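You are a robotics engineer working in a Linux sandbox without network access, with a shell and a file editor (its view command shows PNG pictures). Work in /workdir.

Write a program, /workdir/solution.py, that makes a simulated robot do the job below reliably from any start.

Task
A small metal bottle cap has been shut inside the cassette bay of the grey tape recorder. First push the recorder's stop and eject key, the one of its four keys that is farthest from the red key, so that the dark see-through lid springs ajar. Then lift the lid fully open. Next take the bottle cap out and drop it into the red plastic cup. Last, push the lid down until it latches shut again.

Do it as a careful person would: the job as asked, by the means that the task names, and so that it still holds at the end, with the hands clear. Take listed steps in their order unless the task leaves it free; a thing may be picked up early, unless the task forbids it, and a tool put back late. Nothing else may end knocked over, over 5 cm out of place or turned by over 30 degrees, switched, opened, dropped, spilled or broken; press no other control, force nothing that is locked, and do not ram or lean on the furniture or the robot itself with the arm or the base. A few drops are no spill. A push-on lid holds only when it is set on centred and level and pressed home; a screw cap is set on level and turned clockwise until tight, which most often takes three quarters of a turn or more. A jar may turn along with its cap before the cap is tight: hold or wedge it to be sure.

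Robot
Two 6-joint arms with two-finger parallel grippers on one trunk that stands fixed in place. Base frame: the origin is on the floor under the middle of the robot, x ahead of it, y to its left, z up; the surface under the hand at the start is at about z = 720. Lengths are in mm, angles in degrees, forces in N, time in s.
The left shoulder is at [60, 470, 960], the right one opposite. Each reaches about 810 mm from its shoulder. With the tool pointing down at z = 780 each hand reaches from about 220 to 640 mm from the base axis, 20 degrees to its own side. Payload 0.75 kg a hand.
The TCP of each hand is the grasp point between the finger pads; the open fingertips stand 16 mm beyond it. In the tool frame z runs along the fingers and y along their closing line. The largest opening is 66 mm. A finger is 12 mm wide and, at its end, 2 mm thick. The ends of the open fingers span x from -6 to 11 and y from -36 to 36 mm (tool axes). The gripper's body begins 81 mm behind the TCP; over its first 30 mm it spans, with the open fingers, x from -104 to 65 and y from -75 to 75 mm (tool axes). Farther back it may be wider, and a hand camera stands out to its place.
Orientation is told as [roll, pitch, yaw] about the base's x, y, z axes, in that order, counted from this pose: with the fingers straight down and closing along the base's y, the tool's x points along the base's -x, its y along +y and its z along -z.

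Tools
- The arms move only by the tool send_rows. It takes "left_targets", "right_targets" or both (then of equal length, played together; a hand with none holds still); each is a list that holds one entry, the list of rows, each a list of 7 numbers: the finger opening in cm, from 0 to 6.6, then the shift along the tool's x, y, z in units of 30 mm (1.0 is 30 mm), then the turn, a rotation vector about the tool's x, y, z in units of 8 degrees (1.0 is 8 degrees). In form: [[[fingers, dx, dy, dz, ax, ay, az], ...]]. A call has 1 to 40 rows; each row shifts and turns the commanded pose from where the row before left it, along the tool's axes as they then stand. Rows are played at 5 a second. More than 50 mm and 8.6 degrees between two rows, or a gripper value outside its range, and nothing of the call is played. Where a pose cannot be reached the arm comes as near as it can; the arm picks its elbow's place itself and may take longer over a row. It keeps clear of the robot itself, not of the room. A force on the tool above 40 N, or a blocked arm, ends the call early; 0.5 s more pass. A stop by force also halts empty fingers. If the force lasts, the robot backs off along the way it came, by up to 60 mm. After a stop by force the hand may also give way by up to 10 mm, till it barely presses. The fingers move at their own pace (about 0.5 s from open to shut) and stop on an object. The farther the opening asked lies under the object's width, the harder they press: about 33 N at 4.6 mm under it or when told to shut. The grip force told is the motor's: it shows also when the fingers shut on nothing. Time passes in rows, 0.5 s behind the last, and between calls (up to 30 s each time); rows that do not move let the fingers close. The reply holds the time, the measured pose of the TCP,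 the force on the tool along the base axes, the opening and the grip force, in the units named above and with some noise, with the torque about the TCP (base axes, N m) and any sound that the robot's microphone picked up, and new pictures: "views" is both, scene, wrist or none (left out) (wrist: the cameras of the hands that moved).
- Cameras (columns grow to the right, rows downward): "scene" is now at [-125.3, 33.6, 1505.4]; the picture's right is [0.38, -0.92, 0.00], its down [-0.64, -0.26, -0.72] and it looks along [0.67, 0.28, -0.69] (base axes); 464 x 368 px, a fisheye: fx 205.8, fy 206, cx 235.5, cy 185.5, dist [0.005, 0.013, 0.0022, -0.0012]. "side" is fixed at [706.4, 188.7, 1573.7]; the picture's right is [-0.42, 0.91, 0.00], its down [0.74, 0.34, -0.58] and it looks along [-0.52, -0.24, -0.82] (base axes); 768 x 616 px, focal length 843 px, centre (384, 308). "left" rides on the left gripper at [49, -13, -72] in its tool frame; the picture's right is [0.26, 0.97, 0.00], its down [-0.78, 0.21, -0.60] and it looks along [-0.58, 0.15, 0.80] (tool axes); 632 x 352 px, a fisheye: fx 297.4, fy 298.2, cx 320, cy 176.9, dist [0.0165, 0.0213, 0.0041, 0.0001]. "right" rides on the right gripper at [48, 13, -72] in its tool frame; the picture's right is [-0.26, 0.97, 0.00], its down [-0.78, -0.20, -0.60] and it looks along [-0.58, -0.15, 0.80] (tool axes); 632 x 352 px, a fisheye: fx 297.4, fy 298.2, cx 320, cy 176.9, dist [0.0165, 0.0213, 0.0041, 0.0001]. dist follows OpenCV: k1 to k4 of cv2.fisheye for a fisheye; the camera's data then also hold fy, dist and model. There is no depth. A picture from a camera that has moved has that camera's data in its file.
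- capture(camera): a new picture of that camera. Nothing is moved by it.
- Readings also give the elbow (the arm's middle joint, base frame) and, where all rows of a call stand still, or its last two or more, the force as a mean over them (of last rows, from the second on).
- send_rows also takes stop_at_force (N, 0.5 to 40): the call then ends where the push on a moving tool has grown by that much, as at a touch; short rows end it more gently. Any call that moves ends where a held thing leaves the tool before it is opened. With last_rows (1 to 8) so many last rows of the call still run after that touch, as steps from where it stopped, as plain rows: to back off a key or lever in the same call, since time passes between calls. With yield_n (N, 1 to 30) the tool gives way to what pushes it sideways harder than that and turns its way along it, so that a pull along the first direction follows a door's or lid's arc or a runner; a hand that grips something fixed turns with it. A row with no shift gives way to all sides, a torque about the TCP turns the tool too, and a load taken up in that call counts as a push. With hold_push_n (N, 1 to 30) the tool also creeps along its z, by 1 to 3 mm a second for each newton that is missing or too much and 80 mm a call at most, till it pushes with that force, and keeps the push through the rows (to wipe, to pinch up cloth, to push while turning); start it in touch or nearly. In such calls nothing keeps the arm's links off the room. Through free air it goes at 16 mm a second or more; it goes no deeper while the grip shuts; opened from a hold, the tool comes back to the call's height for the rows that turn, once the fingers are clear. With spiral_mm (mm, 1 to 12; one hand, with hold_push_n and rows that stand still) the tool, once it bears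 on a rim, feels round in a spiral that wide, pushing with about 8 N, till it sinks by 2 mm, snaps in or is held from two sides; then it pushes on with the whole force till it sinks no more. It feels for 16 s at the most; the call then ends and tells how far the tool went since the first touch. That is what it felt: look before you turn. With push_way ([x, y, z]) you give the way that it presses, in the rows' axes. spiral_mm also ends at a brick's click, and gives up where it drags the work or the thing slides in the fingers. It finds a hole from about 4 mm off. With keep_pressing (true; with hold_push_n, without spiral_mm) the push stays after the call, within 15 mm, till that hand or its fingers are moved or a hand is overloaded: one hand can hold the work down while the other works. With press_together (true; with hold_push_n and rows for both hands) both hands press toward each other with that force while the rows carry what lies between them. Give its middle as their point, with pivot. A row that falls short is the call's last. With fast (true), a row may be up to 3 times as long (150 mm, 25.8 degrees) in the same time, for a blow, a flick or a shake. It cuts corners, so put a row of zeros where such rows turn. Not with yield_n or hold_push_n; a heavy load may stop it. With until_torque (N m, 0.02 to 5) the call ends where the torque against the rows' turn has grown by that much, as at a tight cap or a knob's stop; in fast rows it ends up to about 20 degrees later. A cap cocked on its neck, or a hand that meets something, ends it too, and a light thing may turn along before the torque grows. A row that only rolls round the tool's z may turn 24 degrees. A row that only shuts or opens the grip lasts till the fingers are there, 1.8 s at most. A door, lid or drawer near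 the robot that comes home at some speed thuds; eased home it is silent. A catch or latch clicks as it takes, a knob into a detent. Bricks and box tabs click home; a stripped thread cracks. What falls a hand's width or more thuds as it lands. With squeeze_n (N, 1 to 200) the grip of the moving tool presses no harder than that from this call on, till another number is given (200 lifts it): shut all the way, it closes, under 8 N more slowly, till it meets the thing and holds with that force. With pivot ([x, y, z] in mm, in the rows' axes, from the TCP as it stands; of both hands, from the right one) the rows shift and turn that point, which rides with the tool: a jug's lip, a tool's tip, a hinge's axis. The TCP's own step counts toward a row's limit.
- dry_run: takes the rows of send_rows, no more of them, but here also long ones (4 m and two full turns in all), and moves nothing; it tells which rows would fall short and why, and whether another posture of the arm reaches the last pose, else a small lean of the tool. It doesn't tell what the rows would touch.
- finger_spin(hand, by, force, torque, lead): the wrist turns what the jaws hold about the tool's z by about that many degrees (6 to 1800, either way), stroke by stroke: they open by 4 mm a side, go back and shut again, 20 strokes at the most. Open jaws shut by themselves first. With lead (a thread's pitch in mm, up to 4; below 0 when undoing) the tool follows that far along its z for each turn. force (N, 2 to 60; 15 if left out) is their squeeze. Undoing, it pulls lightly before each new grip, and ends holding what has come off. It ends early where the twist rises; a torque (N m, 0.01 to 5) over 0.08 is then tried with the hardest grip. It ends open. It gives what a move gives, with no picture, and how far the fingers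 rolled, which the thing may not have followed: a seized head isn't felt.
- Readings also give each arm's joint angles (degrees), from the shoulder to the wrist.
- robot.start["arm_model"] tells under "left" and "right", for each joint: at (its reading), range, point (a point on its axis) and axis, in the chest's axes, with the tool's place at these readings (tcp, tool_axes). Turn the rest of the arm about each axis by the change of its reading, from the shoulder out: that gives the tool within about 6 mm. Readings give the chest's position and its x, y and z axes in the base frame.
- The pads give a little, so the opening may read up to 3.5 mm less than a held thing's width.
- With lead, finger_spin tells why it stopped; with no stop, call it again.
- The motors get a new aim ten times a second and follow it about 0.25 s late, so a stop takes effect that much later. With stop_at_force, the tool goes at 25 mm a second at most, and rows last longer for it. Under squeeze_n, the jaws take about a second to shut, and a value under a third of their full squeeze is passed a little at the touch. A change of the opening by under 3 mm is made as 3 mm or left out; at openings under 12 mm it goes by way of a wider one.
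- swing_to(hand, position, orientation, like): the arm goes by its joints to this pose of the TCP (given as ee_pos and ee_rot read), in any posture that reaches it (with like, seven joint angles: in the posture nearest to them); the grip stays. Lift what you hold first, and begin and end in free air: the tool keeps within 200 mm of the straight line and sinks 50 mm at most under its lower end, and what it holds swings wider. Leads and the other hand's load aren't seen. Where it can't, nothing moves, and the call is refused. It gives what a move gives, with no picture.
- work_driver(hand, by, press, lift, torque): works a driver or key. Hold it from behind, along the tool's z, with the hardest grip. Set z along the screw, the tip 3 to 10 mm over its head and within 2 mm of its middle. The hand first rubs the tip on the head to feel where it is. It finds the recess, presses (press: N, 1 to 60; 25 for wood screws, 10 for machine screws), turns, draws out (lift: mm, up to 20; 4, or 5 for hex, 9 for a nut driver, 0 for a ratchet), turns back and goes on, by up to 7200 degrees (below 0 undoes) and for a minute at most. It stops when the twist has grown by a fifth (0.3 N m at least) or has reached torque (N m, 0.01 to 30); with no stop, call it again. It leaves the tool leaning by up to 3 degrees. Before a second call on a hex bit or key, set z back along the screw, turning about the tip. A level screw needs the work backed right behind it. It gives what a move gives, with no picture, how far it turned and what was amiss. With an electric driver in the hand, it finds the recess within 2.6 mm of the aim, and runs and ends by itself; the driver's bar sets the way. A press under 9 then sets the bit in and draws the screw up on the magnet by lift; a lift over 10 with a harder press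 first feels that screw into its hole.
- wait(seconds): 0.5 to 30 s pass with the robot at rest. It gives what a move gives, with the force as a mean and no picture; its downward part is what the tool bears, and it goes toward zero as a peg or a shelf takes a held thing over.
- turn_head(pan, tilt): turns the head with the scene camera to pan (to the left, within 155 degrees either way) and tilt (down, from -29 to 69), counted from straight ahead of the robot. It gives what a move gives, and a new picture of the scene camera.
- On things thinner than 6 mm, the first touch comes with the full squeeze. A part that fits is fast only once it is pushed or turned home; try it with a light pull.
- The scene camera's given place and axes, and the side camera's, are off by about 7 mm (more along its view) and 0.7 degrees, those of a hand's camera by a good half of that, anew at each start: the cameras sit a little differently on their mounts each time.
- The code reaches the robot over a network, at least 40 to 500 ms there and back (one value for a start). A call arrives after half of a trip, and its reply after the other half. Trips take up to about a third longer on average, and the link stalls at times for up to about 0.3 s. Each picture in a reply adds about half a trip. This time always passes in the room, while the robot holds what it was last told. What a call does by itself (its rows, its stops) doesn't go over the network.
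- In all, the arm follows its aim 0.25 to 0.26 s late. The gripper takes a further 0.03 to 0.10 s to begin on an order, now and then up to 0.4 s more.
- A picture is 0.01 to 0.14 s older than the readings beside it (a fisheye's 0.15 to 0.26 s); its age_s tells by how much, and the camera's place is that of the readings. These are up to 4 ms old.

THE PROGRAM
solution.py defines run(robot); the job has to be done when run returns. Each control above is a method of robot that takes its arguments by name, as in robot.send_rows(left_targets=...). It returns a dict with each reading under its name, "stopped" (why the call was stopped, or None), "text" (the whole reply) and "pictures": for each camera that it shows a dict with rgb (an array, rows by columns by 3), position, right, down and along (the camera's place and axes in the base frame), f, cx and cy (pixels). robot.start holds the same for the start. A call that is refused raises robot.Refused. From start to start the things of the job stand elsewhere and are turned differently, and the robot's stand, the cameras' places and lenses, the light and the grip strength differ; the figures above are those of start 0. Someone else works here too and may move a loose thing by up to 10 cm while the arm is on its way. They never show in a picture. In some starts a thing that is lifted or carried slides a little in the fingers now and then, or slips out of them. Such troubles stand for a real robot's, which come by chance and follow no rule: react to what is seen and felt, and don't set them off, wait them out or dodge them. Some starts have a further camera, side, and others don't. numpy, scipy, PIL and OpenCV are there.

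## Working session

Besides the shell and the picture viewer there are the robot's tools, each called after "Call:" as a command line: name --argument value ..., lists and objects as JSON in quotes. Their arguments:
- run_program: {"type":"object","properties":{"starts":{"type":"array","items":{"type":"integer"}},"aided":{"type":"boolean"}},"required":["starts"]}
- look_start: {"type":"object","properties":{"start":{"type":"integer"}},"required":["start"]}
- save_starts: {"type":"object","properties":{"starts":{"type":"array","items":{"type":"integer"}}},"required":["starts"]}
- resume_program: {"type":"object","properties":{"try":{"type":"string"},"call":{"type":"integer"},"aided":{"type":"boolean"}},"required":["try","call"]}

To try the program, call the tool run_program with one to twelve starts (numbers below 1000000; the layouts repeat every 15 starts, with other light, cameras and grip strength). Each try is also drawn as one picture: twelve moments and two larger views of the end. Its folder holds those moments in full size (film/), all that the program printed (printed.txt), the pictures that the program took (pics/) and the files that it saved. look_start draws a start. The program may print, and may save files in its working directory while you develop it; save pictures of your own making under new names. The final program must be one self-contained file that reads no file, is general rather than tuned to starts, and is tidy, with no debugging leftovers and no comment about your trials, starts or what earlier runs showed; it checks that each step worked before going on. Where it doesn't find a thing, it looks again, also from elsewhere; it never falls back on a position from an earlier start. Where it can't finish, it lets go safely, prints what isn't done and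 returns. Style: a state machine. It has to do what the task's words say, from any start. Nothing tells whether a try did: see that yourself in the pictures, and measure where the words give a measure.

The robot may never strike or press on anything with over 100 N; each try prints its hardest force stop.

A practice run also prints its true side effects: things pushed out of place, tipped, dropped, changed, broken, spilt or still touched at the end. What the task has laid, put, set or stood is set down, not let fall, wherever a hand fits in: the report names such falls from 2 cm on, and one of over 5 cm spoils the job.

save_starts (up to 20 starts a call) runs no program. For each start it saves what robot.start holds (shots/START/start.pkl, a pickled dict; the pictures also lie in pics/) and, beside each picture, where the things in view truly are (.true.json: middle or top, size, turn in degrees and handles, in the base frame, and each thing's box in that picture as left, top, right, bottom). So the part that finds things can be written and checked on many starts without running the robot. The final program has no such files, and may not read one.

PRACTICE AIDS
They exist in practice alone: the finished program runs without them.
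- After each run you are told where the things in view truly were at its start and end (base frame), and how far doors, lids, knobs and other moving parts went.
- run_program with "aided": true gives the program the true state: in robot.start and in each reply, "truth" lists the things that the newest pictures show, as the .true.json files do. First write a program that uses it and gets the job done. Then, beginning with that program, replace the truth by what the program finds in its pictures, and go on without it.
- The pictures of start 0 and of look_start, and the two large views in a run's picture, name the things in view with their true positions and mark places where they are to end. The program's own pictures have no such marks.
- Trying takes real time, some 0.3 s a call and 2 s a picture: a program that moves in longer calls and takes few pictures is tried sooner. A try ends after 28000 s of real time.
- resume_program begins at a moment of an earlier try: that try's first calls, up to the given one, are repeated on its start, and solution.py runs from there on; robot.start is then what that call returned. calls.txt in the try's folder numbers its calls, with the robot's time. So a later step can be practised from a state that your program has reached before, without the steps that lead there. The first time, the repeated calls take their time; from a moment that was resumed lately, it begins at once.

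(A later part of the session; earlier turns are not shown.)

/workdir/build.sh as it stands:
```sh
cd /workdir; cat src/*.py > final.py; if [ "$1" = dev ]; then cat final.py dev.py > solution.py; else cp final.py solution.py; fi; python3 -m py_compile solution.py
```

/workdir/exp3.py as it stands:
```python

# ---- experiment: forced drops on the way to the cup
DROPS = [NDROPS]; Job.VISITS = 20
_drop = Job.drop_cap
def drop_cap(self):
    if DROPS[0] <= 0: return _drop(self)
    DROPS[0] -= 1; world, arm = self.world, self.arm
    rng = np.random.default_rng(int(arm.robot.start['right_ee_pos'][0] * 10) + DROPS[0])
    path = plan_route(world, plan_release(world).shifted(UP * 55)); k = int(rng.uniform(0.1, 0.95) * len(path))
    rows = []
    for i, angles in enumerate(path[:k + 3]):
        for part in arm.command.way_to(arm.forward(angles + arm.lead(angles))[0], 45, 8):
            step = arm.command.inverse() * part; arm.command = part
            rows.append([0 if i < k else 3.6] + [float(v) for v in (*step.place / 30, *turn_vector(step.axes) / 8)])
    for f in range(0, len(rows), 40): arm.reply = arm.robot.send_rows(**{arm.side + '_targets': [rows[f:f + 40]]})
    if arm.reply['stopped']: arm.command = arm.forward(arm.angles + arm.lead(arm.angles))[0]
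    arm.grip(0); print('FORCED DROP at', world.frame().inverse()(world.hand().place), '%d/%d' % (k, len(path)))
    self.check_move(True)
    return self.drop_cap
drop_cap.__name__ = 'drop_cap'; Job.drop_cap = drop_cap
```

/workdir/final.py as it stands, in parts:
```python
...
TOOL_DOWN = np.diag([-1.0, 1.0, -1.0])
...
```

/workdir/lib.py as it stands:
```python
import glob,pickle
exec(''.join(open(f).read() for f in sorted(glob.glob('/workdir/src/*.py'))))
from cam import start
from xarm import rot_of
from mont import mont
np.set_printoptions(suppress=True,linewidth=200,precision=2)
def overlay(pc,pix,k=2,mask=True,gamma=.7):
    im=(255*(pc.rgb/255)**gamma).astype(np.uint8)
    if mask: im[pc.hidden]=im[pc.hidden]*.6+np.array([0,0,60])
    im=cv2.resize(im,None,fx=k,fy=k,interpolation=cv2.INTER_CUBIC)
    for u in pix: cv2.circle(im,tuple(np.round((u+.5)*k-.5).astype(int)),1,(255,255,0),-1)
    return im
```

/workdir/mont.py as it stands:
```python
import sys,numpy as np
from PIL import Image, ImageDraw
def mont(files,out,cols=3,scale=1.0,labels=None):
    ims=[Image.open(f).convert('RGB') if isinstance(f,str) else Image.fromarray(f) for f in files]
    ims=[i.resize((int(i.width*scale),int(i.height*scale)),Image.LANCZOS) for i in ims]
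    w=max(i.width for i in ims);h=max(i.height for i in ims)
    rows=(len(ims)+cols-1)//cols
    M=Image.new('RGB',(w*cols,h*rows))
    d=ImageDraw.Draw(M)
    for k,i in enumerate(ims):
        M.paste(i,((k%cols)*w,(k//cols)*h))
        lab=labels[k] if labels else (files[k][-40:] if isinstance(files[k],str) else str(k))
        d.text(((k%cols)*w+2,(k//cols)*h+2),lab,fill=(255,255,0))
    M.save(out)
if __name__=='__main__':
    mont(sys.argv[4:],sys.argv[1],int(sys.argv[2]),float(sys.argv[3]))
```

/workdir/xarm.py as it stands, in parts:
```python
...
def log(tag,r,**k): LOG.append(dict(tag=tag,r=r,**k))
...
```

```bash
cd /workdir && python3 show.py 026_start22 10,61,67,74,76 1 3; python3 - <<'P'
import pickle
L=pickle.load(open('/workdir/runs/026_start22/log.pkl','rb'))
for e in L:
    if 60<=e['n']<=68:
        r=e['r']; T={t['name']:t['centre'] for t in r.get('truth') or []}
        print(e['n'],e['call'],r.get('t'),r.get('right_ee_pos'),r.get('right_ee_rot'),r.get('right_joint angles'),r.get('right_elbow'),r.get('heard'),r.get('stopped'),T.get('plastic cup'),T.get('bottle cap'), e['args'] if e['call']=='swing_to' else '')
P
ls runs/026_start22/film; sed -n 60,68p runs/026_start22/calls.txt
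```

```text
60 send_rows 158.8 [282.6, 44.0, 902.3] [-29.8, 5.8, 165.7] [66.8, 26.6, 0.0, 88.4, -1.2, 34.7, -99.6] [134.0, -297.9, 1202.0] None None [299.0, 54.0, 770.0] [294.0, 46.0, 892.0] 
61 capture None None None None None None None [299.0, 54.0, 770.0] [294.0, 46.0, 892.0] 
62 send_rows 161.8 [291.5, 46.5, 869.3] [-29.3, 5.6, 165.8] [65.9, 30.7, 0.0, 88.3, 0.0, 31.3, -101.4] [143.0, -284.1, 1187.9] thud stopped in row 6 (right hand): the held thing left the tool; the commanded pose is now the measured one [361.0, 82.0, 770.0] [366.0, 79.0, 727.0] 
63 send_rows 163.8 [291.1, 45.8, 868.8] [-29.1, 5.6, 165.8] [65.9, 30.6, 0.0, 88.3, -0.2, 31.4, -101.3] [143.0, -284.1, 1187.9] None None [361.0, 82.0, 770.0] [366.0, 79.0, 727.0] 
64 send_rows 166.4 [288.9, 43.6, 989.5] [-29.4, 5.5, 165.8] [65.9, 22.0, 0.0, 78.2, 0.1, 49.9, -101.4] [128.0, -317.0, 1216.0] None None [361.0, 82.0, 770.0] [366.0, 79.0, 727.0] 
65 swing_to 167.7 [288.8, 43.1, 987.3] [-29.1, 5.5, 165.9] [65.9, 22.2, 0.0, 78.2, 0.1, 50.0, -101.4] [129.0, -316.0, 1215.1] None None [361.0, 82.0, 770.0] [366.0, 79.0, 727.0] {'hand': 'right', 'position': [288.9, 43.6, 989.5], 'orientation': [-29.400000000000002, 5.500000000000002, 165.8], 'like': [65.9634238756199, 21.990530955291078, 0.0, 78.2293930105616, 0.0674289912338271, 49.9063157499045, -101.34691685888257]}
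66 send_rows 174.1 [376.3, -128.4, 1024.1] [0.1, -0.8, 0.9] [47.4, 21.1, 0.0, 67.8, -0.5, 90.5, 46.5] [171.1, -349.2, 1218.0] None None [361.0, 82.0, 770.0] [366.0, 79.0, 727.0] 
67 capture None None None None None None None [361.0, 82.0, 770.0] None 
68 send_rows 179.8 [377.8, -189.4, 976.8] [0.5, -0.3, 2.1] [41.3, 13.6, 0.0, 88.2, 0.2, 77.7, 39.2] [156.0, -385.1, 1238.0] None None [361.0, 82.0, 770.0] None 
00_0s.png
01_18s.png
02_35s.png
03_52s.png
04_65s.png
05_89s.png
06_108s.png
07_133s.png
08_149s.png
09_180s.png
10_203s.png
11_244s.png
60 158.8 s send_rows
61 159.3 s capture
62 161.8 s send_rows
63 163.8 s send_rows
64 166.4 s send_rows
65 167.7 s swing_to
66 174.1 s send_rows
67 174.6 s capture
68 179.8 s send_rows
```

View /workdir/v/a.png

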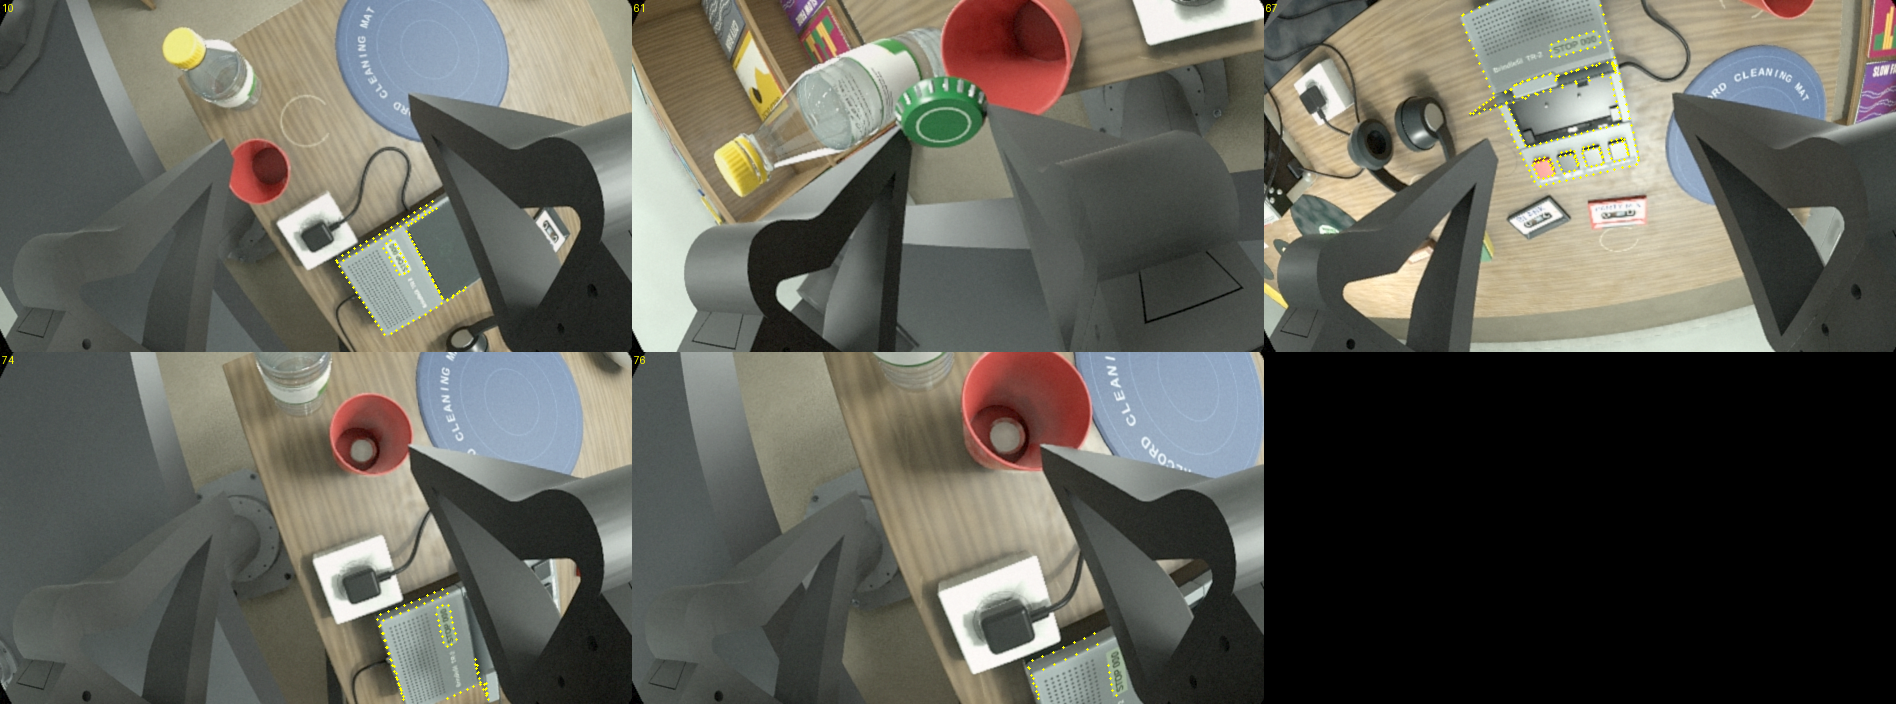

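```bash
cd /workdir && cat > t51.py <<'P'
from lib import *
import re
np.set_printoptions(suppress=True,precision=0,linewidth=200)
for d in sorted(glob.glob('runs/*/log.pkl')):
    d=d[:-8]
    if int(d[5:8])<10: continue
    try: L=pickle.load(open(d+'/log.pkl','rb'))
    except Exception as x: continue
    for i,e in enumerate(L):
        r=e.get('r') or {}
        if 'left the tool' in str(r.get('stopped')):
            side='left' if 'left hand' in r['stopped'] else 'right'
            rows=e['args'][side+'_targets'][0]
            if max(x[0] for x in rows)>1: continue
            prev=[x for x in L[:i] if x['r'].get(side+'_ee_pos')][-1]['r']
            cap=None
            for x in L[i:i+25]:
                c=[t['centre'] for t in x['r'].get('truth') or [] if t['name']=='bottle cap']
                if c: cap=c[0]; break
            ax=Rotation.from_euler('xyz',r[side+'_ee_rot'],degrees=True).as_matrix()@TOOL_DOWN
            print(d[5:],e['n'],r['stopped'][11:17],len(rows),'from',np.array(prev[side+'_ee_pos']),'w',prev[side+'_gripper_width'],'F',prev[side+'_finger_force'],'stop tip',r[side+'_ee_pos']+16*ax[:,2],'z',(ax[:,2]*100),'cap',cap,x['n']-e['n'],r.get('heard'))
P
python3 t51.py
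```

```text
011_start3 54 row 4  10 from [ 510. -128.  773.] w 28.9 F 12.6 stop tip [ 502. -124.  776.] z [-32.  30. -90.] cap [507.0, -126.0, 757.0] 0 None
012_start0 107 row 4  10 from [ 464. -128.  775.] w 28.4 F 12.9 stop tip [ 459. -122.  782.] z [-31.  33. -89.] cap [462.0, -125.0, 757.0] 0 None
012_start1 75 row 8  8 from [ 507. -181.  825.] w 28.8 F 13.6 stop tip [ 502. -175.  808.] z [-35.  33. -88.] cap [524.0, -181.0, 757.0] 0 None
013_start1 78 row 9  14 from [ 417.   26. 1002.] w 29.4 F 5.1 stop tip [350.  43. 941.] z [ 16.  39. -91.] cap [555.0, 131.0, 726.0] 0 thud
013_start3 90 row 34 35 from [424. 127. 944.] w 28.1 F 4.4 stop tip [ 380. -130. 1001.] z [   0.    0. -100.] cap [368.0, -149.0, 775.0] 0 thud
013_start4 50 row 7  10 from [ 458. -128.  768.] w 29.6 F 3.2 stop tip [ 453. -126.  784.] z [-26.  14. -96.] cap [457.0, -129.0, 757.0] 0 None
013_start4 84 row 8  14 from [386.  14. 998.] w 28.5 F 3.8 stop tip [388. 112. 938.] z [ 35.  50. -79.] cap [569.0, 205.0, 726.0] 0 thud
013_start7 70 row 18 36 from [297.  55. 930.] w 29.0 F 4.8 stop tip [356. -38. 962.] z [ 10.  14. -98.] cap [348.0, 113.0, 723.0] 0 thud
015_start11 54 row 15 22 from [ 458. -182.  906.] w 29.2 F 6.0 stop tip [423.  -3. 877.] z [ 18.  35. -92.] cap [417.0, -75.0, 723.0] 0 thud
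015_start3 63 row 12 13 from [422. 121. 971.] w 27.4 F 6.0 stop tip [ 357.  -87. 1087.] z [ 34.  44. -83.] cap [503.0, 146.0, 726.0] 0 thud
017_start16 96 row 4  4 from [ 509. -186.  779.] w 28.6 F 5.0 stop tip [ 503. -180.  787.] z [-35.  33. -88.] cap [499.0, -176.0, 757.0] 0 None
017_start16 141 row 4  4 from [ 489. -186.  775.] w 29.8 F 4.0 stop tip [ 486. -184.  782.] z [-23.   3. -97.] cap [488.0, -181.0, 757.0] 0 None
017_start16 161 row 4  4 from [ 518. -185.  776.] w 29.2 F 3.3 stop tip [ 511. -183.  785.] z [-32.   3. -95.] cap [517.0, -182.0, 757.0] 0 None
017_start16 181 row 9  9 from [ 483. -206.  888.] w 28.6 F 5.9 stop tip [ 498. -182.  882.] z [-35.  33. -88.] cap [516.0, -138.0, 762.0] 0 thud
017_start2 258 row 4  4 from [ 460. -132.  774.] w 29.7 F 3.8 stop tip [ 456. -122.  782.] z [-31.  40. -86.] cap [454.0, -128.0, 757.0] 0 None
017_start9 419 row 4  4 from [ 464. -134.  779.] w 27.1 F 5.8 stop tip [ 455. -129.  783.] z [-35.  41. -85.] cap [454.0, -126.0, 757.0] 0 None
018_start11 54 row 9  33 from [ 461. -186.  891.] w 29.0 F 5.6 stop tip [ 455. -125.  869.] z [-16.  27. -95.] cap [436.0, -157.0, 760.0] 0 thud
018_start3 52 row 4  4 from [ 512. -132.  774.] w 28.1 F 5.4 stop tip [ 504. -125.  781.] z [-34.  47. -81.] cap [508.0, -127.0, 757.0] 0 None
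020_start1 33 row 23 23 from [ 556. -187.  810.] w 40.0 F 6.9 stop tip [ 445. -191.  851.] z [ 79.  -4. -61.] cap [506.0, -180.0, 757.0] 6 None
020_start11 59 row 4  4 from [ 459. -181.  796.] w 29.3 F 3.8 stop tip [ 454. -176.  844.] z [-30.  32. -90.] cap [457.0, -182.0, 757.0] 0 None
021_start9 96 row 4  4 from [392.  58. 737.] w 29.8 F 3.6 stop tip [392.  66. 738.] z [ -6.  21. -97.] cap [389.0, 54.0, 723.0] 0 None
023_start6 202 row 4  4 from [492.  35. 741.] w 28.1 F 5.4 stop tip [488.  31. 740.] z [  8. -15. -99.] cap [495.0, 25.0, 726.0] 0 None
026_start22 62 row 6  7 from [283.  44. 902.] w 29.0 F 4.9 stop tip [295.  54. 855.] z [ 20.  45. -87.] cap [366.0, 79.0, 727.0] 0 thud
026_start27 69 row 13 16 from [ 506. -178.  848.] w 29.1 F 6.4 stop tip [441.  42. 904.] z [ 25.  34. -91.] cap [504.0, 119.0, 725.0] 0 None
```

```bash
cd /workdir && sh build.sh dev; sed 's/NDROPS/2/' exp3.py >> solution.py; python3 -m py_compile solution.py
```

```text
(no output)
```

Call:
run_program --starts '[105,106,107,108,109,110,111,112]' --aided true

```text
start 105: the program ran to its end; ended at 724 s after 283 calls; force stops 0; side effects: none; picture: runs/027_start105/film.png
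truly, at the start (base frame, mm): tape stop and eject button middle [532.0, -79.0, 777.0], slid to -0.0 (shut 0.0, open 4.0); cassette lid middle [466.0, -130.0, 775.0], turned to -0.0 degrees (shut 0.0, open 100.0); plastic cup middle [311.0, 112.0, 770.0], turned 136.0 degrees; lid middle [320.0, 220.0, 930.0], turned 90.0 degrees; water bottle middle [320.0, 220.0, 826.0], turned 90.0 degrees; recorder plug middle [310.0, -10.0, 754.0], turned 90.0 degrees; headphones middle [466.0, -385.0, 758.0], turned -90.0 degrees; tape record button middle [532.0, -181.0, 777.0], slid to -0.0 (shut 0.0, open 4.0); tape play button middle [532.0, -147.0, 777.0], slid to -0.0 (shut 0.0, open 4.0); tape recorder middle [440.0, -130.0, 746.0], turned 90.0 degrees; recorder cord middle [426.0, 2.0, 733.0]; tape rewind button middle [532.0, -113.0, 777.0], slid to -0.0 (shut 0.0, open 4.0); flight case plug middle [310.0, -500.0, 754.0], turned 90.0 degrees; record cleaning mat middle [600.0, 135.0, 721.0], turned 90.0 degrees; cassette middle [665.0, -250.0, 725.0], turned 107.0 degrees; flight case cord middle [428.0, -567.0, 735.0]
truly, at the end (base frame, mm): tape stop and eject button middle [529.0, -78.0, 777.0], slid to -0.0 (shut 0.0, open 4.0); cassette lid middle [464.0, -130.0, 775.0], turned to -0.0 degrees (shut 0.0, open 100.0); bottle cap middle [305.0, 104.0, 727.0], turned -71.0 degrees; plastic cup middle [311.0, 109.0, 770.0], turned 137.0 degrees; lid middle [320.0, 220.0, 930.0], turned 90.0 degrees; tape rewind button middle [529.0, -112.0, 777.0], slid to -0.0 (shut 0.0, open 4.0); tape play button middle [530.0, -146.0, 777.0], slid to -0.0 (shut 0.0, open 4.0); tape record button middle [530.0, -180.0, 777.0], slid to -0.0 (shut 0.0, open 4.0); tape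 recorder middle [437.0, -130.0, 746.0], turned 91.0 degrees; recorder plug middle [310.0, -10.0, 754.0], turned 90.0 degrees; recorder cord middle [424.0, 3.0, 733.0]; water bottle middle [320.0, 220.0, 826.0], turned 90.0 degrees; headphones middle [466.0, -385.0, 758.0], turned -90.0 degrees; cassette middle [690.0, -110.0, 725.0], turned 81.0 degrees; cassette middle [665.0, -250.0, 725.0], turned 107.0 degrees; record cleaning mat middle [600.0, 135.0, 721.0], turned 90.0 degrees
truly, parts that move: tape stop and eject button slides from 0 (shut) to 4 (open) mm: -0 at the start, -0 to 3.7 on the way, -0 at the end; cassette lid turns from 0 (shut) to 100 (open) degrees: -0 at the start, -0 to 100 on the way, -0 at the end; tape record button slides from 0 (shut) to 4 (open) mm: -0 at the start, -0 to -0 on the way, -0 at the end; tape play button slides from 0 (shut) to 4 (open) mm: -0 at the start, -0 to -0 on the way, -0 at the end; tape rewind button slides from 0 (shut) to 4 (open) mm: -0 at the start, -0 to -0 on the way, -0 at the end
                                                                                                                                                                                                                                                                                                                                                                                                                                                                                                                                                                                                                                                                                                                                                                                                                                                                                                                                                                                                                                                                                                                                                                                                                                                                                                                                                                                      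                                                                                                                                                                                                                                                                                                                                                                                                                                                                                                                                                                                                                                                                                   
change_hands find_recorder find_cup press_key open_lid find_cap plan_pick take_cap back_off find_recorder find_cap plan_pick take_cap back_off find_recorder find_cap plan_pick change_hands find_cap plan_pick find_bottle find_cap plan_pick take_cap back_off find_cap plan_pick take_cap back_off find_cap plan_pick take_cap back_off find_cap plan_pick take_cap back_off find_cap plan_pick drag_cap find_cap plan_pick change_hands find_recorder find_cap plan_pick take_cap drop_cap check_cup close_lid finish

start 106: the program ran to its end; ended at 447 s after 171 calls; force stops 0; side effects: none; picture: runs/027_start106/film.png
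truly, at the start (base frame, mm): tape stop and eject button middle [582.0, -129.0, 777.0], slid to -0.0 (shut 0.0, open 4.0); cassette lid middle [516.0, -180.0, 775.0], turned to -0.0 degrees (shut 0.0, open 100.0); plastic cup middle [321.0, 56.0, 770.0], turned -172.0 degrees; lid middle [370.0, 170.0, 930.0], turned 90.0 degrees; water bottle middle [370.0, 170.0, 826.0], turned 90.0 degrees; recorder plug middle [360.0, -60.0, 754.0], turned 90.0 degrees; tape recorder middle [490.0, -180.0, 746.0], turned 90.0 degrees; recorder cord middle [476.0, -48.0, 733.0]; tape record button middle [582.0, -231.0, 777.0], slid to -0.0 (shut 0.0, open 4.0); tape play button middle [582.0, -197.0, 777.0], slid to -0.0 (shut 0.0, open 4.0); headphones middle [516.0, -435.0, 758.0], turned -90.0 degrees; tape rewind button middle [582.0, -163.0, 777.0], slid to -0.0 (shut 0.0, open 4.0); flight case plug middle [360.0, -550.0, 754.0], turned 90.0 degrees
truly, at the end (base frame, mm): tape stop and eject button middle [581.0, -129.0, 777.0], slid to -0.0 (shut 0.0, open 4.0); cassette lid middle [515.0, -180.0, 775.0], turned to -0.0 degrees (shut 0.0, open 100.0); plastic cup middle [321.0, 53.0, 770.0], turned -173.0 degrees; tape rewind button middle [581.0, -163.0, 777.0], slid to -0.0 (shut 0.0, open 4.0); tape play button middle [581.0, -197.0, 777.0], slid to -0.0 (shut 0.0, open 4.0); tape record button middle [581.0, -231.0, 777.0], slid to -0.0 (shut 0.0, open 4.0); tape recorder middle [489.0, -180.0, 746.0], turned 90.0 degrees; lid middle [370.0, 170.0, 930.0], turned 90.0 degrees; recorder plug middle [360.0, -60.0, 754.0], turned 90.0 degrees; recorder cord middle [475.0, -47.0, 733.0]; headphones middle [516.0, -435.0, 758.0], turned -90.0 degrees; water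 bottle middle [370.0, 170.0, 826.0], turned 90.0 degrees; cassette middle [740.0, -160.0, 725.0], turned 81.0 degrees; cassette middle [715.0, -300.0, 725.0], turned 107.0 degrees; record cleaning mat middle [650.0, 85.0, 721.0], turned 90.0 degrees; sponge middle [730.0, -450.0, 736.0]
truly, parts that move: tape stop and eject button slides from 0 (shut) to 4 (open) mm: -0 at the start, -0 to 4 on the way, -0 at the end; cassette lid turns from 0 (shut) to 100 (open) degrees: -0 at the start, -0 to 100 on the way, -0 at the end; tape record button slides from 0 (shut) to 4 (open) mm: -0 at the start, -0 to -0 on the way, -0 at the end; tape play button slides from 0 (shut) to 4 (open) mm: -0 at the start, -0 to -0 on the way, -0 at the end; tape rewind button slides from 0 (shut) to 4 (open) mm: -0 at the start, -0 to -0 on the way, -0 at the end
                                                                                                                                                                                                                                                                                                                                                                                                                                                                                                                                                                                                                                                                                                                                                                                                                                                                                                                                                                                                                                                                                                                                                                                                                                                                                                                                                                                                                                                                                                                                                                                                 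                                                                                                                                                                                                                                                                                                                                                                                                                                                                                                                                                                                                                                                                                     
change_hands find_recorder find_cup press_key open_lid find_cap plan_pick take_cap back_off find_recorder find_cap plan_pick take_cap back_off find_recorder find_cap plan_pick take_cap back_off find_recorder find_cap plan_pick lower_lid find_cap plan_pick take_cap drop_cap check_cup close_lid finish

start 107: the program ran to its end; ended at 639 s after 203 calls; force stops 0; side effects: none; picture: runs/027_start107/film.png
truly, at the start (base frame, mm): tape stop and eject button middle [532.0, -79.0, 777.0], slid to -0.0 (shut 0.0, open 4.0); cassette lid middle [466.0, -130.0, 775.0], turned to -0.0 degrees (shut 0.0, open 100.0); plastic cup middle [363.0, 100.0, 770.0], turned 1.0 degrees; lid middle [320.0, 220.0, 930.0], turned 90.0 degrees; water bottle middle [320.0, 220.0, 826.0], turned 90.0 degrees; recorder plug middle [310.0, -10.0, 754.0], turned 90.0 degrees; recorder cord middle [426.0, 2.0, 733.0]; tape recorder middle [440.0, -130.0, 746.0], turned 90.0 degrees; tape rewind button middle [532.0, -113.0, 777.0], slid to -0.0 (shut 0.0, open 4.0); tape play button middle [532.0, -147.0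, 777.0], slid to -0.0 (shut 0.0, open 4.0); tape record button middle [532.0, -181.0, 777.0], slid to -0.0 (shut 0.0, open 4.0); headphones middle [466.0, -385.0, 758.0], turned -90.0 degrees
truly, at the end (base frame, mm): tape stop and eject button middle [532.0, -79.0, 777.0], slid to -0.0 (shut 0.0, open 4.0); cassette lid middle [466.0, -130.0, 775.0], turned to -0.0 degrees (shut 0.0, open 100.0); bottle cap middle [359.0, 109.0, 727.0], turned 110.0 degrees; plastic cup middle [361.0, 106.0, 770.0], turned 2.0 degrees; lid middle [320.0, 220.0, 930.0], turned 90.0 degrees; tape rewind button middle [532.0, -113.0, 777.0], slid to -0.0 (shut 0.0, open 4.0); tape play button middle [532.0, -147.0, 777.0], slid to -0.0 (shut 0.0, open 4.0); tape record button middle [532.0, -181.0, 777.0], slid to -0.0 (shut 0.0, open 4.0); tape recorder middle [440.0, -130.0, 746.0], turned 90.0 degrees; recorder plug middle [310.0, -10.0, 754.0], turned 90.0 degrees; recorder cord middle [425.0, 3.0, 733.0]; water bottle middle [320.0, 220.0, 826.0], turned 90.0 degrees; headphones middle [466.0, -385.0, 758.0], turned -90.0 degrees; cassette middle [690.0, -110.0, 725.0], turned 81.0 degrees; cassette middle [665.0, -250.0, 725.0], turned 107.0 degrees; record cleaning mat middle [600.0, 135.0, 721.0], turned 90.0 degrees
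truly, parts that move: tape stop and eject button slides from 0 (shut) to 4 (open) mm: -0 at the start, -0 to 3.6 on the way, -0 at the end; cassette lid turns from 0 (shut) to 100 (open) degrees: -0 at the start, -0 to 100 on the way, -0 at the end; tape rewind button slides from 0 (shut) to 4 (open) mm: -0 at the start, -0 to -0 on the way, -0 at the end; tape play button slides from 0 (shut) to 4 (open) mm: -0 at the start, -0 to -0 on the way, -0 at the end; tape record button slides from 0 (shut) to 4 (open) mm: -0 at the start, -0 to -0 on the way, -0 at the end
                                                                                                                                                                                                                                                                                                                                                                                                                                                                                                                                                                                                                                                                                                                                                                                                                                                                                                                                                                                                                                                                                                                                                                                                                                                                                                                                                                                                                                                                                                                                                                                                                                                                                                                                                                                                                                                                                                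                                                                                                                                                                                                                                                                                               
change_hands find_recorder find_cup press_key open_lid find_cap plan_pick take_cap back_off find_recorder find_cap plan_pick lower_lid find_cap plan_pick take_cap back_off find_recorder find_cap plan_pick drag_cap find_cap plan_pick take_cap back_off find_recorder find_cap plan_pick change_hands find_cap plan_pick take_cap drop_cap check_cup change_hands find_recorder close_lid finish

start 108: the program ran to its end; ended at 232 s after 80 calls; force stops 0; side effects: none; picture: runs/027_start108/film.png
truly, at the start (base frame, mm): tape stop and eject button middle [582.0, -79.0, 777.0], slid to -0.0 (shut 0.0, open 4.0); cassette lid middle [516.0, -130.0, 775.0], turned to -0.0 degrees (shut 0.0, open 100.0); plastic cup middle [435.0, 133.0, 770.0], turned -88.0 degrees; lid middle [370.0, 220.0, 930.0], turned 90.0 degrees; water bottle middle [370.0, 220.0, 826.0], turned 90.0 degrees; recorder plug middle [360.0, -10.0, 754.0], turned 90.0 degrees; recorder cord middle [476.0, 2.0, 733.0]; tape recorder middle [490.0, -130.0, 746.0], turned 90.0 degrees; tape rewind button middle [582.0, -113.0, 777.0], slid to -0.0 (shut 0.0, open 4.0); tape play button middle [582.0, -147.0, 777.0], slid to -0.0 (shut 0.0, open 4.0); tape record button middle [582.0, -181.0, 777.0], slid to -0.0 (shut 0.0, open 4.0); record cleaning mat middle [650.0, 135.0, 721.0], turned 90.0 degrees; headphones middle [516.0, -385.0, 758.0], turned -90.0 degrees
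truly, at the end (base frame, mm): tape stop and eject button middle [581.0, -79.0, 777.0], slid to -0.0 (shut 0.0, open 4.0); cassette lid middle [516.0, -130.0, 775.0], turned to -0.0 degrees (shut 0.0, open 100.0); plastic cup middle [435.0, 133.0, 770.0], turned -88.0 degrees; lid middle [370.0, 220.0, 930.0], turned 90.0 degrees; tape rewind button middle [581.0, -113.0, 777.0], slid to -0.0 (shut 0.0, open 4.0); tape play button middle [581.0, -147.0, 777.0], slid to -0.0 (shut 0.0, open 4.0); tape record button middle [582.0, -181.0, 777.0], slid to -0.0 (shut 0.0, open 4.0); tape recorder middle [489.0, -130.0, 746.0], turned 90.0 degrees; recorder plug middle [360.0, -10.0, 754.0], turned 90.0 degrees; recorder cord middle [475.0, 2.0, 733.0]; water bottle middle [370.0, 220.0, 826.0], turned 90.0 degrees; headphones middle [516.0, -385.0, 758.0], turned -90.0 degrees; cassette middle [740.0, -110.0, 725.0], turned 81.0 degrees; cassette middle [715.0, -250.0, 725.0], turned 107.0 degrees; record cleaning mat middle [650.0, 135.0, 721.0], turned 90.0 degrees; sponge middle [730.0, -400.0, 736.0]
truly, parts that move: tape stop and eject button slides from 0 (shut) to 4 (open) mm: -0 at the start, -0 to 4 on the way, -0 at the end; cassette lid turns from 0 (shut) to 100 (open) degrees: -0 at the start, -0 to 100 on the way, -0 at the end; tape rewind button slides from 0 (shut) to 4 (open) mm: -0 at the start, -0 to -0 on the way, -0 at the end; tape play button slides from 0 (shut) to 4 (open) mm: -0 at the start, -0 to -0 on the way, -0 at the end; tape record button slides from 0 (shut) to 4 (open) mm: -0 at the start, -0 to -0 on the way, -0 at the end
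                                                                                                                                                                                                                                                                                                                                                                                                                                                                                                                                                                                                                                                                                                                                                                                                                                                                                                                                                                                                                                                                                                                                                                                                                                                                                                                                                                                                                                                                                                                                                                                                                                                                                                                                                                                                                                                                                                                                                                                                                                                                                                                                                                                                                                                                                                                                                                                                                                                               
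change_hands find_recorder find_cup press_key open_lid find_cap plan_pick take_cap back_off find_recorder find_cap close_lid finish

start 109: the program ran to its end; ended at 874 s after 317 calls; force stops 0; side effects: none; picture: runs/027_start109/film.png
truly, at the start (base frame, mm): tape stop and eject button middle [532.0, -79.0, 777.0], slid to -0.0 (shut 0.0, open 4.0); cassette lid middle [466.0, -130.0, 775.0], turned to -0.0 degrees (shut 0.0, open 100.0); plastic cup middle [377.0, 128.0, 770.0], turned 108.0 degrees; lid middle [320.0, 220.0, 930.0], turned 90.0 degrees; water bottle middle [320.0, 220.0, 826.0], turned 90.0 degrees; recorder plug middle [310.0, -10.0, 754.0], turned 90.0 degrees; recorder cord middle [426.0, 2.0, 733.0]; tape recorder middle [440.0, -130.0, 746.0], turned 90.0 degrees; tape rewind button middle [532.0, -113.0, 777.0], slid to -0.0 (shut 0.0, open 4.0); tape play button middle [532.0, -147.0, 777.0], slid to -0.0 (shut 0.0, open 4.0); tape record button middle [532.0, -181.0, 777.0], slid to -0.0 (shut 0.0, open 4.0); record cleaning mat middle [600.0, 135.0, 721.0], turned 90.0 degrees; headphones middle [466.0, -385.0, 758.0], turned -90.0 degrees
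truly, at the end (base frame, mm): tape stop and eject button middle [532.0, -79.0, 777.0], slid to -0.0 (shut 0.0, open 4.0); cassette lid middle [467.0, -130.0, 775.0], turned to -0.0 degrees (shut 0.0, open 100.0); bottle cap middle [383.0, 126.0, 727.0], turned -154.0 degrees; plastic cup middle [376.0, 127.0, 770.0], turned 107.0 degrees; lid middle [320.0, 220.0, 930.0], turned 90.0 degrees; tape play button middle [532.0, -147.0, 777.0], slid to -0.0 (shut 0.0, open 4.0); tape rewind button middle [532.0, -113.0, 777.0], slid to -0.0 (shut 0.0, open 4.0); tape record button middle [532.0, -181.0, 777.0], slid to -0.0 (shut 0.0, open 4.0); tape recorder middle [440.0, -130.0, 746.0], turned 90.0 degrees; recorder plug middle [310.0, -10.0, 754.0], turned 90.0 degrees; recorder cord middle [426.0, 3.0, 733.0]; water bottle middle [320.0, 220.0, 826.0], turned 90.0 degrees; headphones middle [466.0, -385.0, 758.0], turned -90.0 degrees; cassette middle [690.0, -110.0, 725.0], turned 81.0 degrees; cassette middle [665.0, -250.0, 725.0], turned 107.0 degrees; record cleaning mat middle [596.0, 126.0, 721.0], turned 91.0 degrees
truly, parts that move: tape stop and eject button slides from 0 (shut) to 4 (open) mm: -0 at the start, -0 to 4 on the way, -0 at the end; cassette lid turns from 0 (shut) to 100 (open) degrees: -0 at the start, -0 to 100 on the way, -0 at the end; tape rewind button slides from 0 (shut) to 4 (open) mm: -0 at the start, -0 to -0 on the way, -0 at the end; tape play button slides from 0 (shut) to 4 (open) mm: -0 at the start, -0 to -0 on the way, -0 at the end; tape record button slides from 0 (shut) to 4 (open) mm: -0 at the start, -0 to -0 on the way, -0 at the end
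                                                                                                                                                                                                                                                                                                                                                                                                                                                                                                                                                                                                                                                                                                                                                                                                                                                                                                                                                                                                                                                                                                                                                                                                                                                                                                                                                                                                                                                                                                                                                                                                                                                                                                                                                                                                                                                                                                                    
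change_hands find_recorder find_cup press_key open_lid find_cap plan_pick take_cap back_off find_recorder find_cap plan_pick take_cap back_off find_recorder find_cap plan_pick drag_cap find_cap plan_pick take_cap back_off find_recorder find_cap plan_pick drag_cap find_cap plan_pick change_hands find_cap plan_pick change_hands find_recorder find_cap plan_pick drag_cap find_cap plan_pick take_cap back_off find_recorder find_cap plan_pick change_hands find_cap plan_pick take_cap back_off find_cap plan_pick take_cap back_off find_cap plan_pick take_cap back_off find_cap plan_pick take_cap drop_cap check_cup change_hands find_recorder close_lid finish

start 110: the program ran to its end; ended at 1102 s after 474 calls; force stops 1, the hardest at 40 N; side effects: none; picture: runs/027_start110/film.png
truly, at the start (base frame, mm): tape stop and eject button middle [582.0, -79.0, 777.0], slid to -0.0 (shut 0.0, open 4.0); cassette lid middle [516.0, -130.0, 775.0], turned to -0.0 degrees (shut 0.0, open 100.0); plastic cup middle [348.0, 132.0, 770.0], turned 79.0 degrees; lid middle [370.0, 220.0, 930.0], turned 90.0 degrees; recorder plug middle [360.0, -10.0, 754.0], turned 90.0 degrees; water bottle middle [370.0, 220.0, 826.0], turned 90.0 degrees; tape recorder middle [490.0, -130.0, 746.0], turned 90.0 degrees; recorder cord middle [476.0, 2.0, 733.0]; tape record button middle [582.0, -181.0, 777.0], slid to -0.0 (shut 0.0, open 4.0); tape play button middle [582.0, -147.0, 777.0], slid to -0.0 (shut 0.0, open 4.0); headphones middle [516.0, -385.0, 758.0], turned -90.0 degrees; tape rewind button middle [582.0, -113.0, 777.0], slid to -0.0 (shut 0.0, open 4.0); flight case plug middle [360.0, -500.0, 754.0], turned 90.0 degrees; record cleaning mat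 middle [650.0, 135.0, 721.0], turned 90.0 degrees
truly, at the end (base frame, mm): tape stop and eject button middle [574.0, -87.0, 777.0], slid to -0.0 (shut 0.0, open 4.0); cassette lid middle [509.0, -138.0, 775.0], turned to -0.0 degrees (shut 0.0, open 100.0); bottle cap middle [355.0, 132.0, 727.0], turned 162.0 degrees; plastic cup middle [348.0, 132.0, 770.0], turned 79.0 degrees; lid middle [370.0, 220.0, 930.0], turned 90.0 degrees; tape play button middle [574.0, -155.0, 777.0], slid to -0.0 (shut 0.0, open 4.0); tape rewind button middle [574.0, -121.0, 777.0], slid to -0.0 (shut 0.0, open 4.0); tape record button middle [574.0, -189.0, 777.0], slid to -0.0 (shut 0.0, open 4.0); tape recorder middle [482.0, -138.0, 746.0], turned 90.0 degrees; recorder plug middle [360.0, -10.0, 754.0], turned 90.0 degrees; recorder cord middle [474.0, -3.0, 732.0]; water bottle middle [370.0, 220.0, 826.0], turned 90.0 degrees; headphones middle [516.0, -385.0, 758.0], turned -90.0 degrees; cassette middle [715.0, -250.0, 725.0], turned 107.0 degrees; cassette middle [740.0, -110.0, 725.0], turned 81.0 degrees; record cleaning mat middle [650.0, 135.0, 721.0], turned 90.0 degrees
truly, parts that move: tape stop and eject button slides from 0 (shut) to 4 (open) mm: -0 at the start, -0 to 4 on the way, -0 at the end; cassette lid turns from 0 (shut) to 100 (open) degrees: -0 at the start, -0 to 100 on the way, -0 at the end; tape record button slides from 0 (shut) to 4 (open) mm: -0 at the start, -0 to -0 on the way, -0 at the end; tape play button slides from 0 (shut) to 4 (open) mm: -0 at the start, -0 to -0 on the way, -0 at the end; tape rewind button slides from 0 (shut) to 4 (open) mm: -0 at the start, -0 to -0 on the way, -0 at the end
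                                                                                                                                                                                                                                                                                                                                                                                                                                                                                                                                                                                                                                                                                                                                                                                                                                                                                                                                                                                                                                                                                                                                                                                                                                                                                                                                                                                                                                                                                                                                                                                                                                                                              
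change_hands back_off find_recorder find_cup press_key open_lid back_off find_recorder open_lid back_off find_recorder open_lid back_off find_recorder open_lid back_off find_recorder open_lid back_off find_recorder open_lid back_off find_recorder open_lid back_off find_recorder open_lid find_cap plan_pick take_cap back_off find_recorder find_cap plan_pick take_cap back_off find_recorder find_cap plan_pick take_cap back_off back_off find_recorder find_cap plan_pick take_cap back_off find_recorder find_cap plan_pick take_cap back_off find_recorder find_cap plan_pick take_cap back_off find_recorder find_cap plan_pick change_hands find_cap plan_pick find_bottle find_cap plan_pick change_hands back_off find_recorder find_cap plan_pick take_cap back_off find_recorder find_cap plan_pick take_cap drop_cap back_off find_cup back_off find_recorder find_cup find_cap close_lid finish

start 111: the program ran to its end; ended at 308 s after 133 calls; force stops 0; side effects: none; picture: runs/027_start111/film.png
truly, at the start (base frame, mm): tape stop and eject button middle [582.0, -79.0, 777.0], slid to -0.0 (shut 0.0, open 4.0); cassette lid middle [516.0, -130.0, 775.0], turned to -0.0 degrees (shut 0.0, open 100.0); plastic cup middle [347.0, 119.0, 770.0], turned 109.0 degrees; lid middle [370.0, 220.0, 930.0], turned 90.0 degrees; water bottle middle [370.0, 220.0, 826.0], turned 90.0 degrees; recorder plug middle [360.0, -10.0, 754.0], turned 90.0 degrees; recorder cord middle [476.0, 2.0, 733.0]; tape recorder middle [490.0, -130.0, 746.0], turned 90.0 degrees; tape rewind button middle [582.0, -113.0, 777.0], slid to -0.0 (shut 0.0, open 4.0); tape play button middle [582.0, -147.0, 777.0], slid to -0.0 (shut 0.0, open 4.0); record cleaning mat middle [650.0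, 135.0, 721.0], turned 90.0 degrees; tape record button middle [582.0, -181.0, 777.0], slid to -0.0 (shut 0.0, open 4.0); headphones middle [516.0, -385.0, 758.0], turned -90.0 degrees
truly, at the end (base frame, mm): tape stop and eject button middle [582.0, -79.0, 777.0], slid to -0.0 (shut 0.0, open 4.0); cassette lid middle [516.0, -130.0, 775.0], turned to -0.0 degrees (shut 0.0, open 100.0); plastic cup middle [347.0, 119.0, 770.0], turned 109.0 degrees; lid middle [370.0, 220.0, 930.0], turned 90.0 degrees; tape play button middle [582.0, -147.0, 777.0], slid to -0.0 (shut 0.0, open 4.0); tape rewind button middle [582.0, -113.0, 777.0], slid to -0.0 (shut 0.0, open 4.0); tape record button middle [582.0, -181.0, 777.0], slid to -0.0 (shut 0.0, open 4.0); tape recorder middle [490.0, -130.0, 746.0], turned 90.0 degrees; recorder plug middle [360.0, -10.0, 754.0], turned 90.0 degrees; recorder cord middle [475.0, 2.0, 733.0]; water bottle middle [370.0, 220.0, 826.0], turned 90.0 degrees; headphones middle [516.0, -385.0, 758.0], turned -90.0 degrees; cassette middle [740.0, -110.0, 725.0], turned 81.0 degrees; cassette middle [715.0, -250.0, 725.0], turned 107.0 degrees; record cleaning mat middle [650.0, 135.0, 721.0], turned 90.0 degrees; sponge middle [730.0, -400.0, 736.0]
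truly, parts that move: tape stop and eject button slides from 0 (shut) to 4 (open) mm: -0 at the start, -0 to 4 on the way, -0 at the end; cassette lid turns from 0 (shut) to 100 (open) degrees: -0 at the start, -0 to 100 on the way, -0 at the end; tape rewind button slides from 0 (shut) to 4 (open) mm: -0 at the start, -0 to -0 on the way, -0 at the end; tape play button slides from 0 (shut) to 4 (open) mm: -0 at the start, -0 to -0 on the way, -0 at the end; tape record button slides from 0 (shut) to 4 (open) mm: -0 at the start, -0 to -0 on the way, -0 at the end
                                                                                                                                                                                                                                                                                                                                                                                                                                                                                                                                                                                                                                                                                                                                                                                                                                                                                                                                                                                                                                                                                                                                                                                                                                                                                                                                                                                                                                                                                                                                                                                                                                                                                                                                                                                                                                                                                                  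                                                                                                                                                                                                                                                                                                                                                                                                                                                                    
change_hands find_recorder find_cup press_key open_lid find_cap plan_pick take_cap back_off find_recorder find_cap plan_pick take_cap back_off find_recorder find_cap plan_pick take_cap drop_cap check_cup close_lid finish

start 112: the program ran to its end; ended at 437 s after 164 calls; force stops 0; side effects: none; picture: runs/027_start112/film.png
truly, at the start (base frame, mm): tape stop and eject button middle [532.0, -129.0, 777.0], slid to -0.0 (shut 0.0, open 4.0); cassette lid middle [466.0, -180.0, 775.0], turned to -0.0 degrees (shut 0.0, open 100.0); plastic cup middle [299.0, 54.0, 770.0], turned 1.0 degrees; lid middle [320.0, 170.0, 930.0], turned 90.0 degrees; water bottle middle [320.0, 170.0, 826.0], turned 90.0 degrees; recorder plug middle [310.0, -60.0, 754.0], turned 90.0 degrees; recorder cord middle [426.0, -48.0, 733.0]; headphones middle [466.0, -435.0, 758.0], turned -90.0 degrees; tape record button middle [532.0, -231.0, 777.0], slid to -0.0 (shut 0.0, open 4.0); tape play button middle [532.0, -197.0, 777.0], slid to -0.0 (shut 0.0, open 4.0); tape recorder middle [440.0, -180.0, 746.0], turned 90.0 degrees; tape rewind button middle [532.0, -163.0, 777.0], slid to -0.0 (shut 0.0, open 4.0); record cleaning mat middle [600.0, 85.0, 721.0], turned 90.0 degrees; flight case plug middle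 [310.0, -550.0, 754.0], turned 90.0 degrees; cassette middle [665.0, -300.0, 725.0], turned 107.0 degrees; flight case cord middle [428.0, -617.0, 735.0]
truly, at the end (base frame, mm): tape stop and eject button middle [532.0, -129.0, 777.0], slid to -0.0 (shut 0.0, open 4.0); cassette lid middle [466.0, -180.0, 775.0], turned to -0.0 degrees (shut 0.0, open 100.0); plastic cup middle [298.0, 51.0, 770.0], turned 1.0 degrees; tape rewind button middle [532.0, -163.0, 777.0], slid to -0.0 (shut 0.0, open 4.0); tape play button middle [532.0, -197.0, 777.0], slid to -0.0 (shut 0.0, open 4.0); tape record button middle [532.0, -231.0, 777.0], slid to -0.0 (shut 0.0, open 4.0); tape recorder middle [440.0, -180.0, 746.0], turned 90.0 degrees; lid middle [320.0, 170.0, 930.0], turned 90.0 degrees; recorder plug middle [310.0, -60.0, 754.0], turned 90.0 degrees; recorder cord middle [425.0, -48.0, 733.0]; headphones middle [466.0, -435.0, 758.0], turned -90.0 degrees; water bottle middle [320.0, 170.0, 826.0], turned 90.0 degrees; cassette middle [690.0, -160.0, 725.0], turned 81.0 degrees; cassette middle [665.0, -300.0, 725.0], turned 107.0 degrees; record cleaning mat middle [600.0, 85.0, 721.0], turned 90.0 degrees; sponge middle [680.0, -450.0, 736.0]
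truly, parts that move: tape stop and eject button slides from 0 (shut) to 4 (open) mm: -0 at the start, -0 to 4 on the way, -0 at the end; cassette lid turns from 0 (shut) to 100 (open) degrees: -0 at the start, -0 to 100 on the way, -0 at the end; tape record button slides from 0 (shut) to 4 (open) mm: -0 at the start, -0 to -0 on the way, -0 at the end; tape play button slides from 0 (shut) to 4 (open) mm: -0 at the start, -0 to -0 on the way, -0 at the end; tape rewind button slides from 0 (shut) to 4 (open) mm: -0 at the start, -0 to -0 on the way, -0 at the end
                                                                                                                                                                                                                                                                                                                                                                                                                                                                                                                                                                                                                                                                                                                                                                                                                                                                                                                                                                                                                                                                                                                                                                                                                                                                                                                                                                                                                                                                                                                                                                                                                                                                                                                                                                                                                                                                                                  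                                                                                                                                                                                                                                                                                                                                                                                                                 
change_hands find_recorder find_cup press_key open_lid find_cap plan_pick take_cap back_off find_recorder find_cap plan_pick take_cap back_off find_recorder find_cap plan_pick take_cap back_off find_recorder find_cap plan_pick take_cap drop_cap check_cup close_lid finish
```

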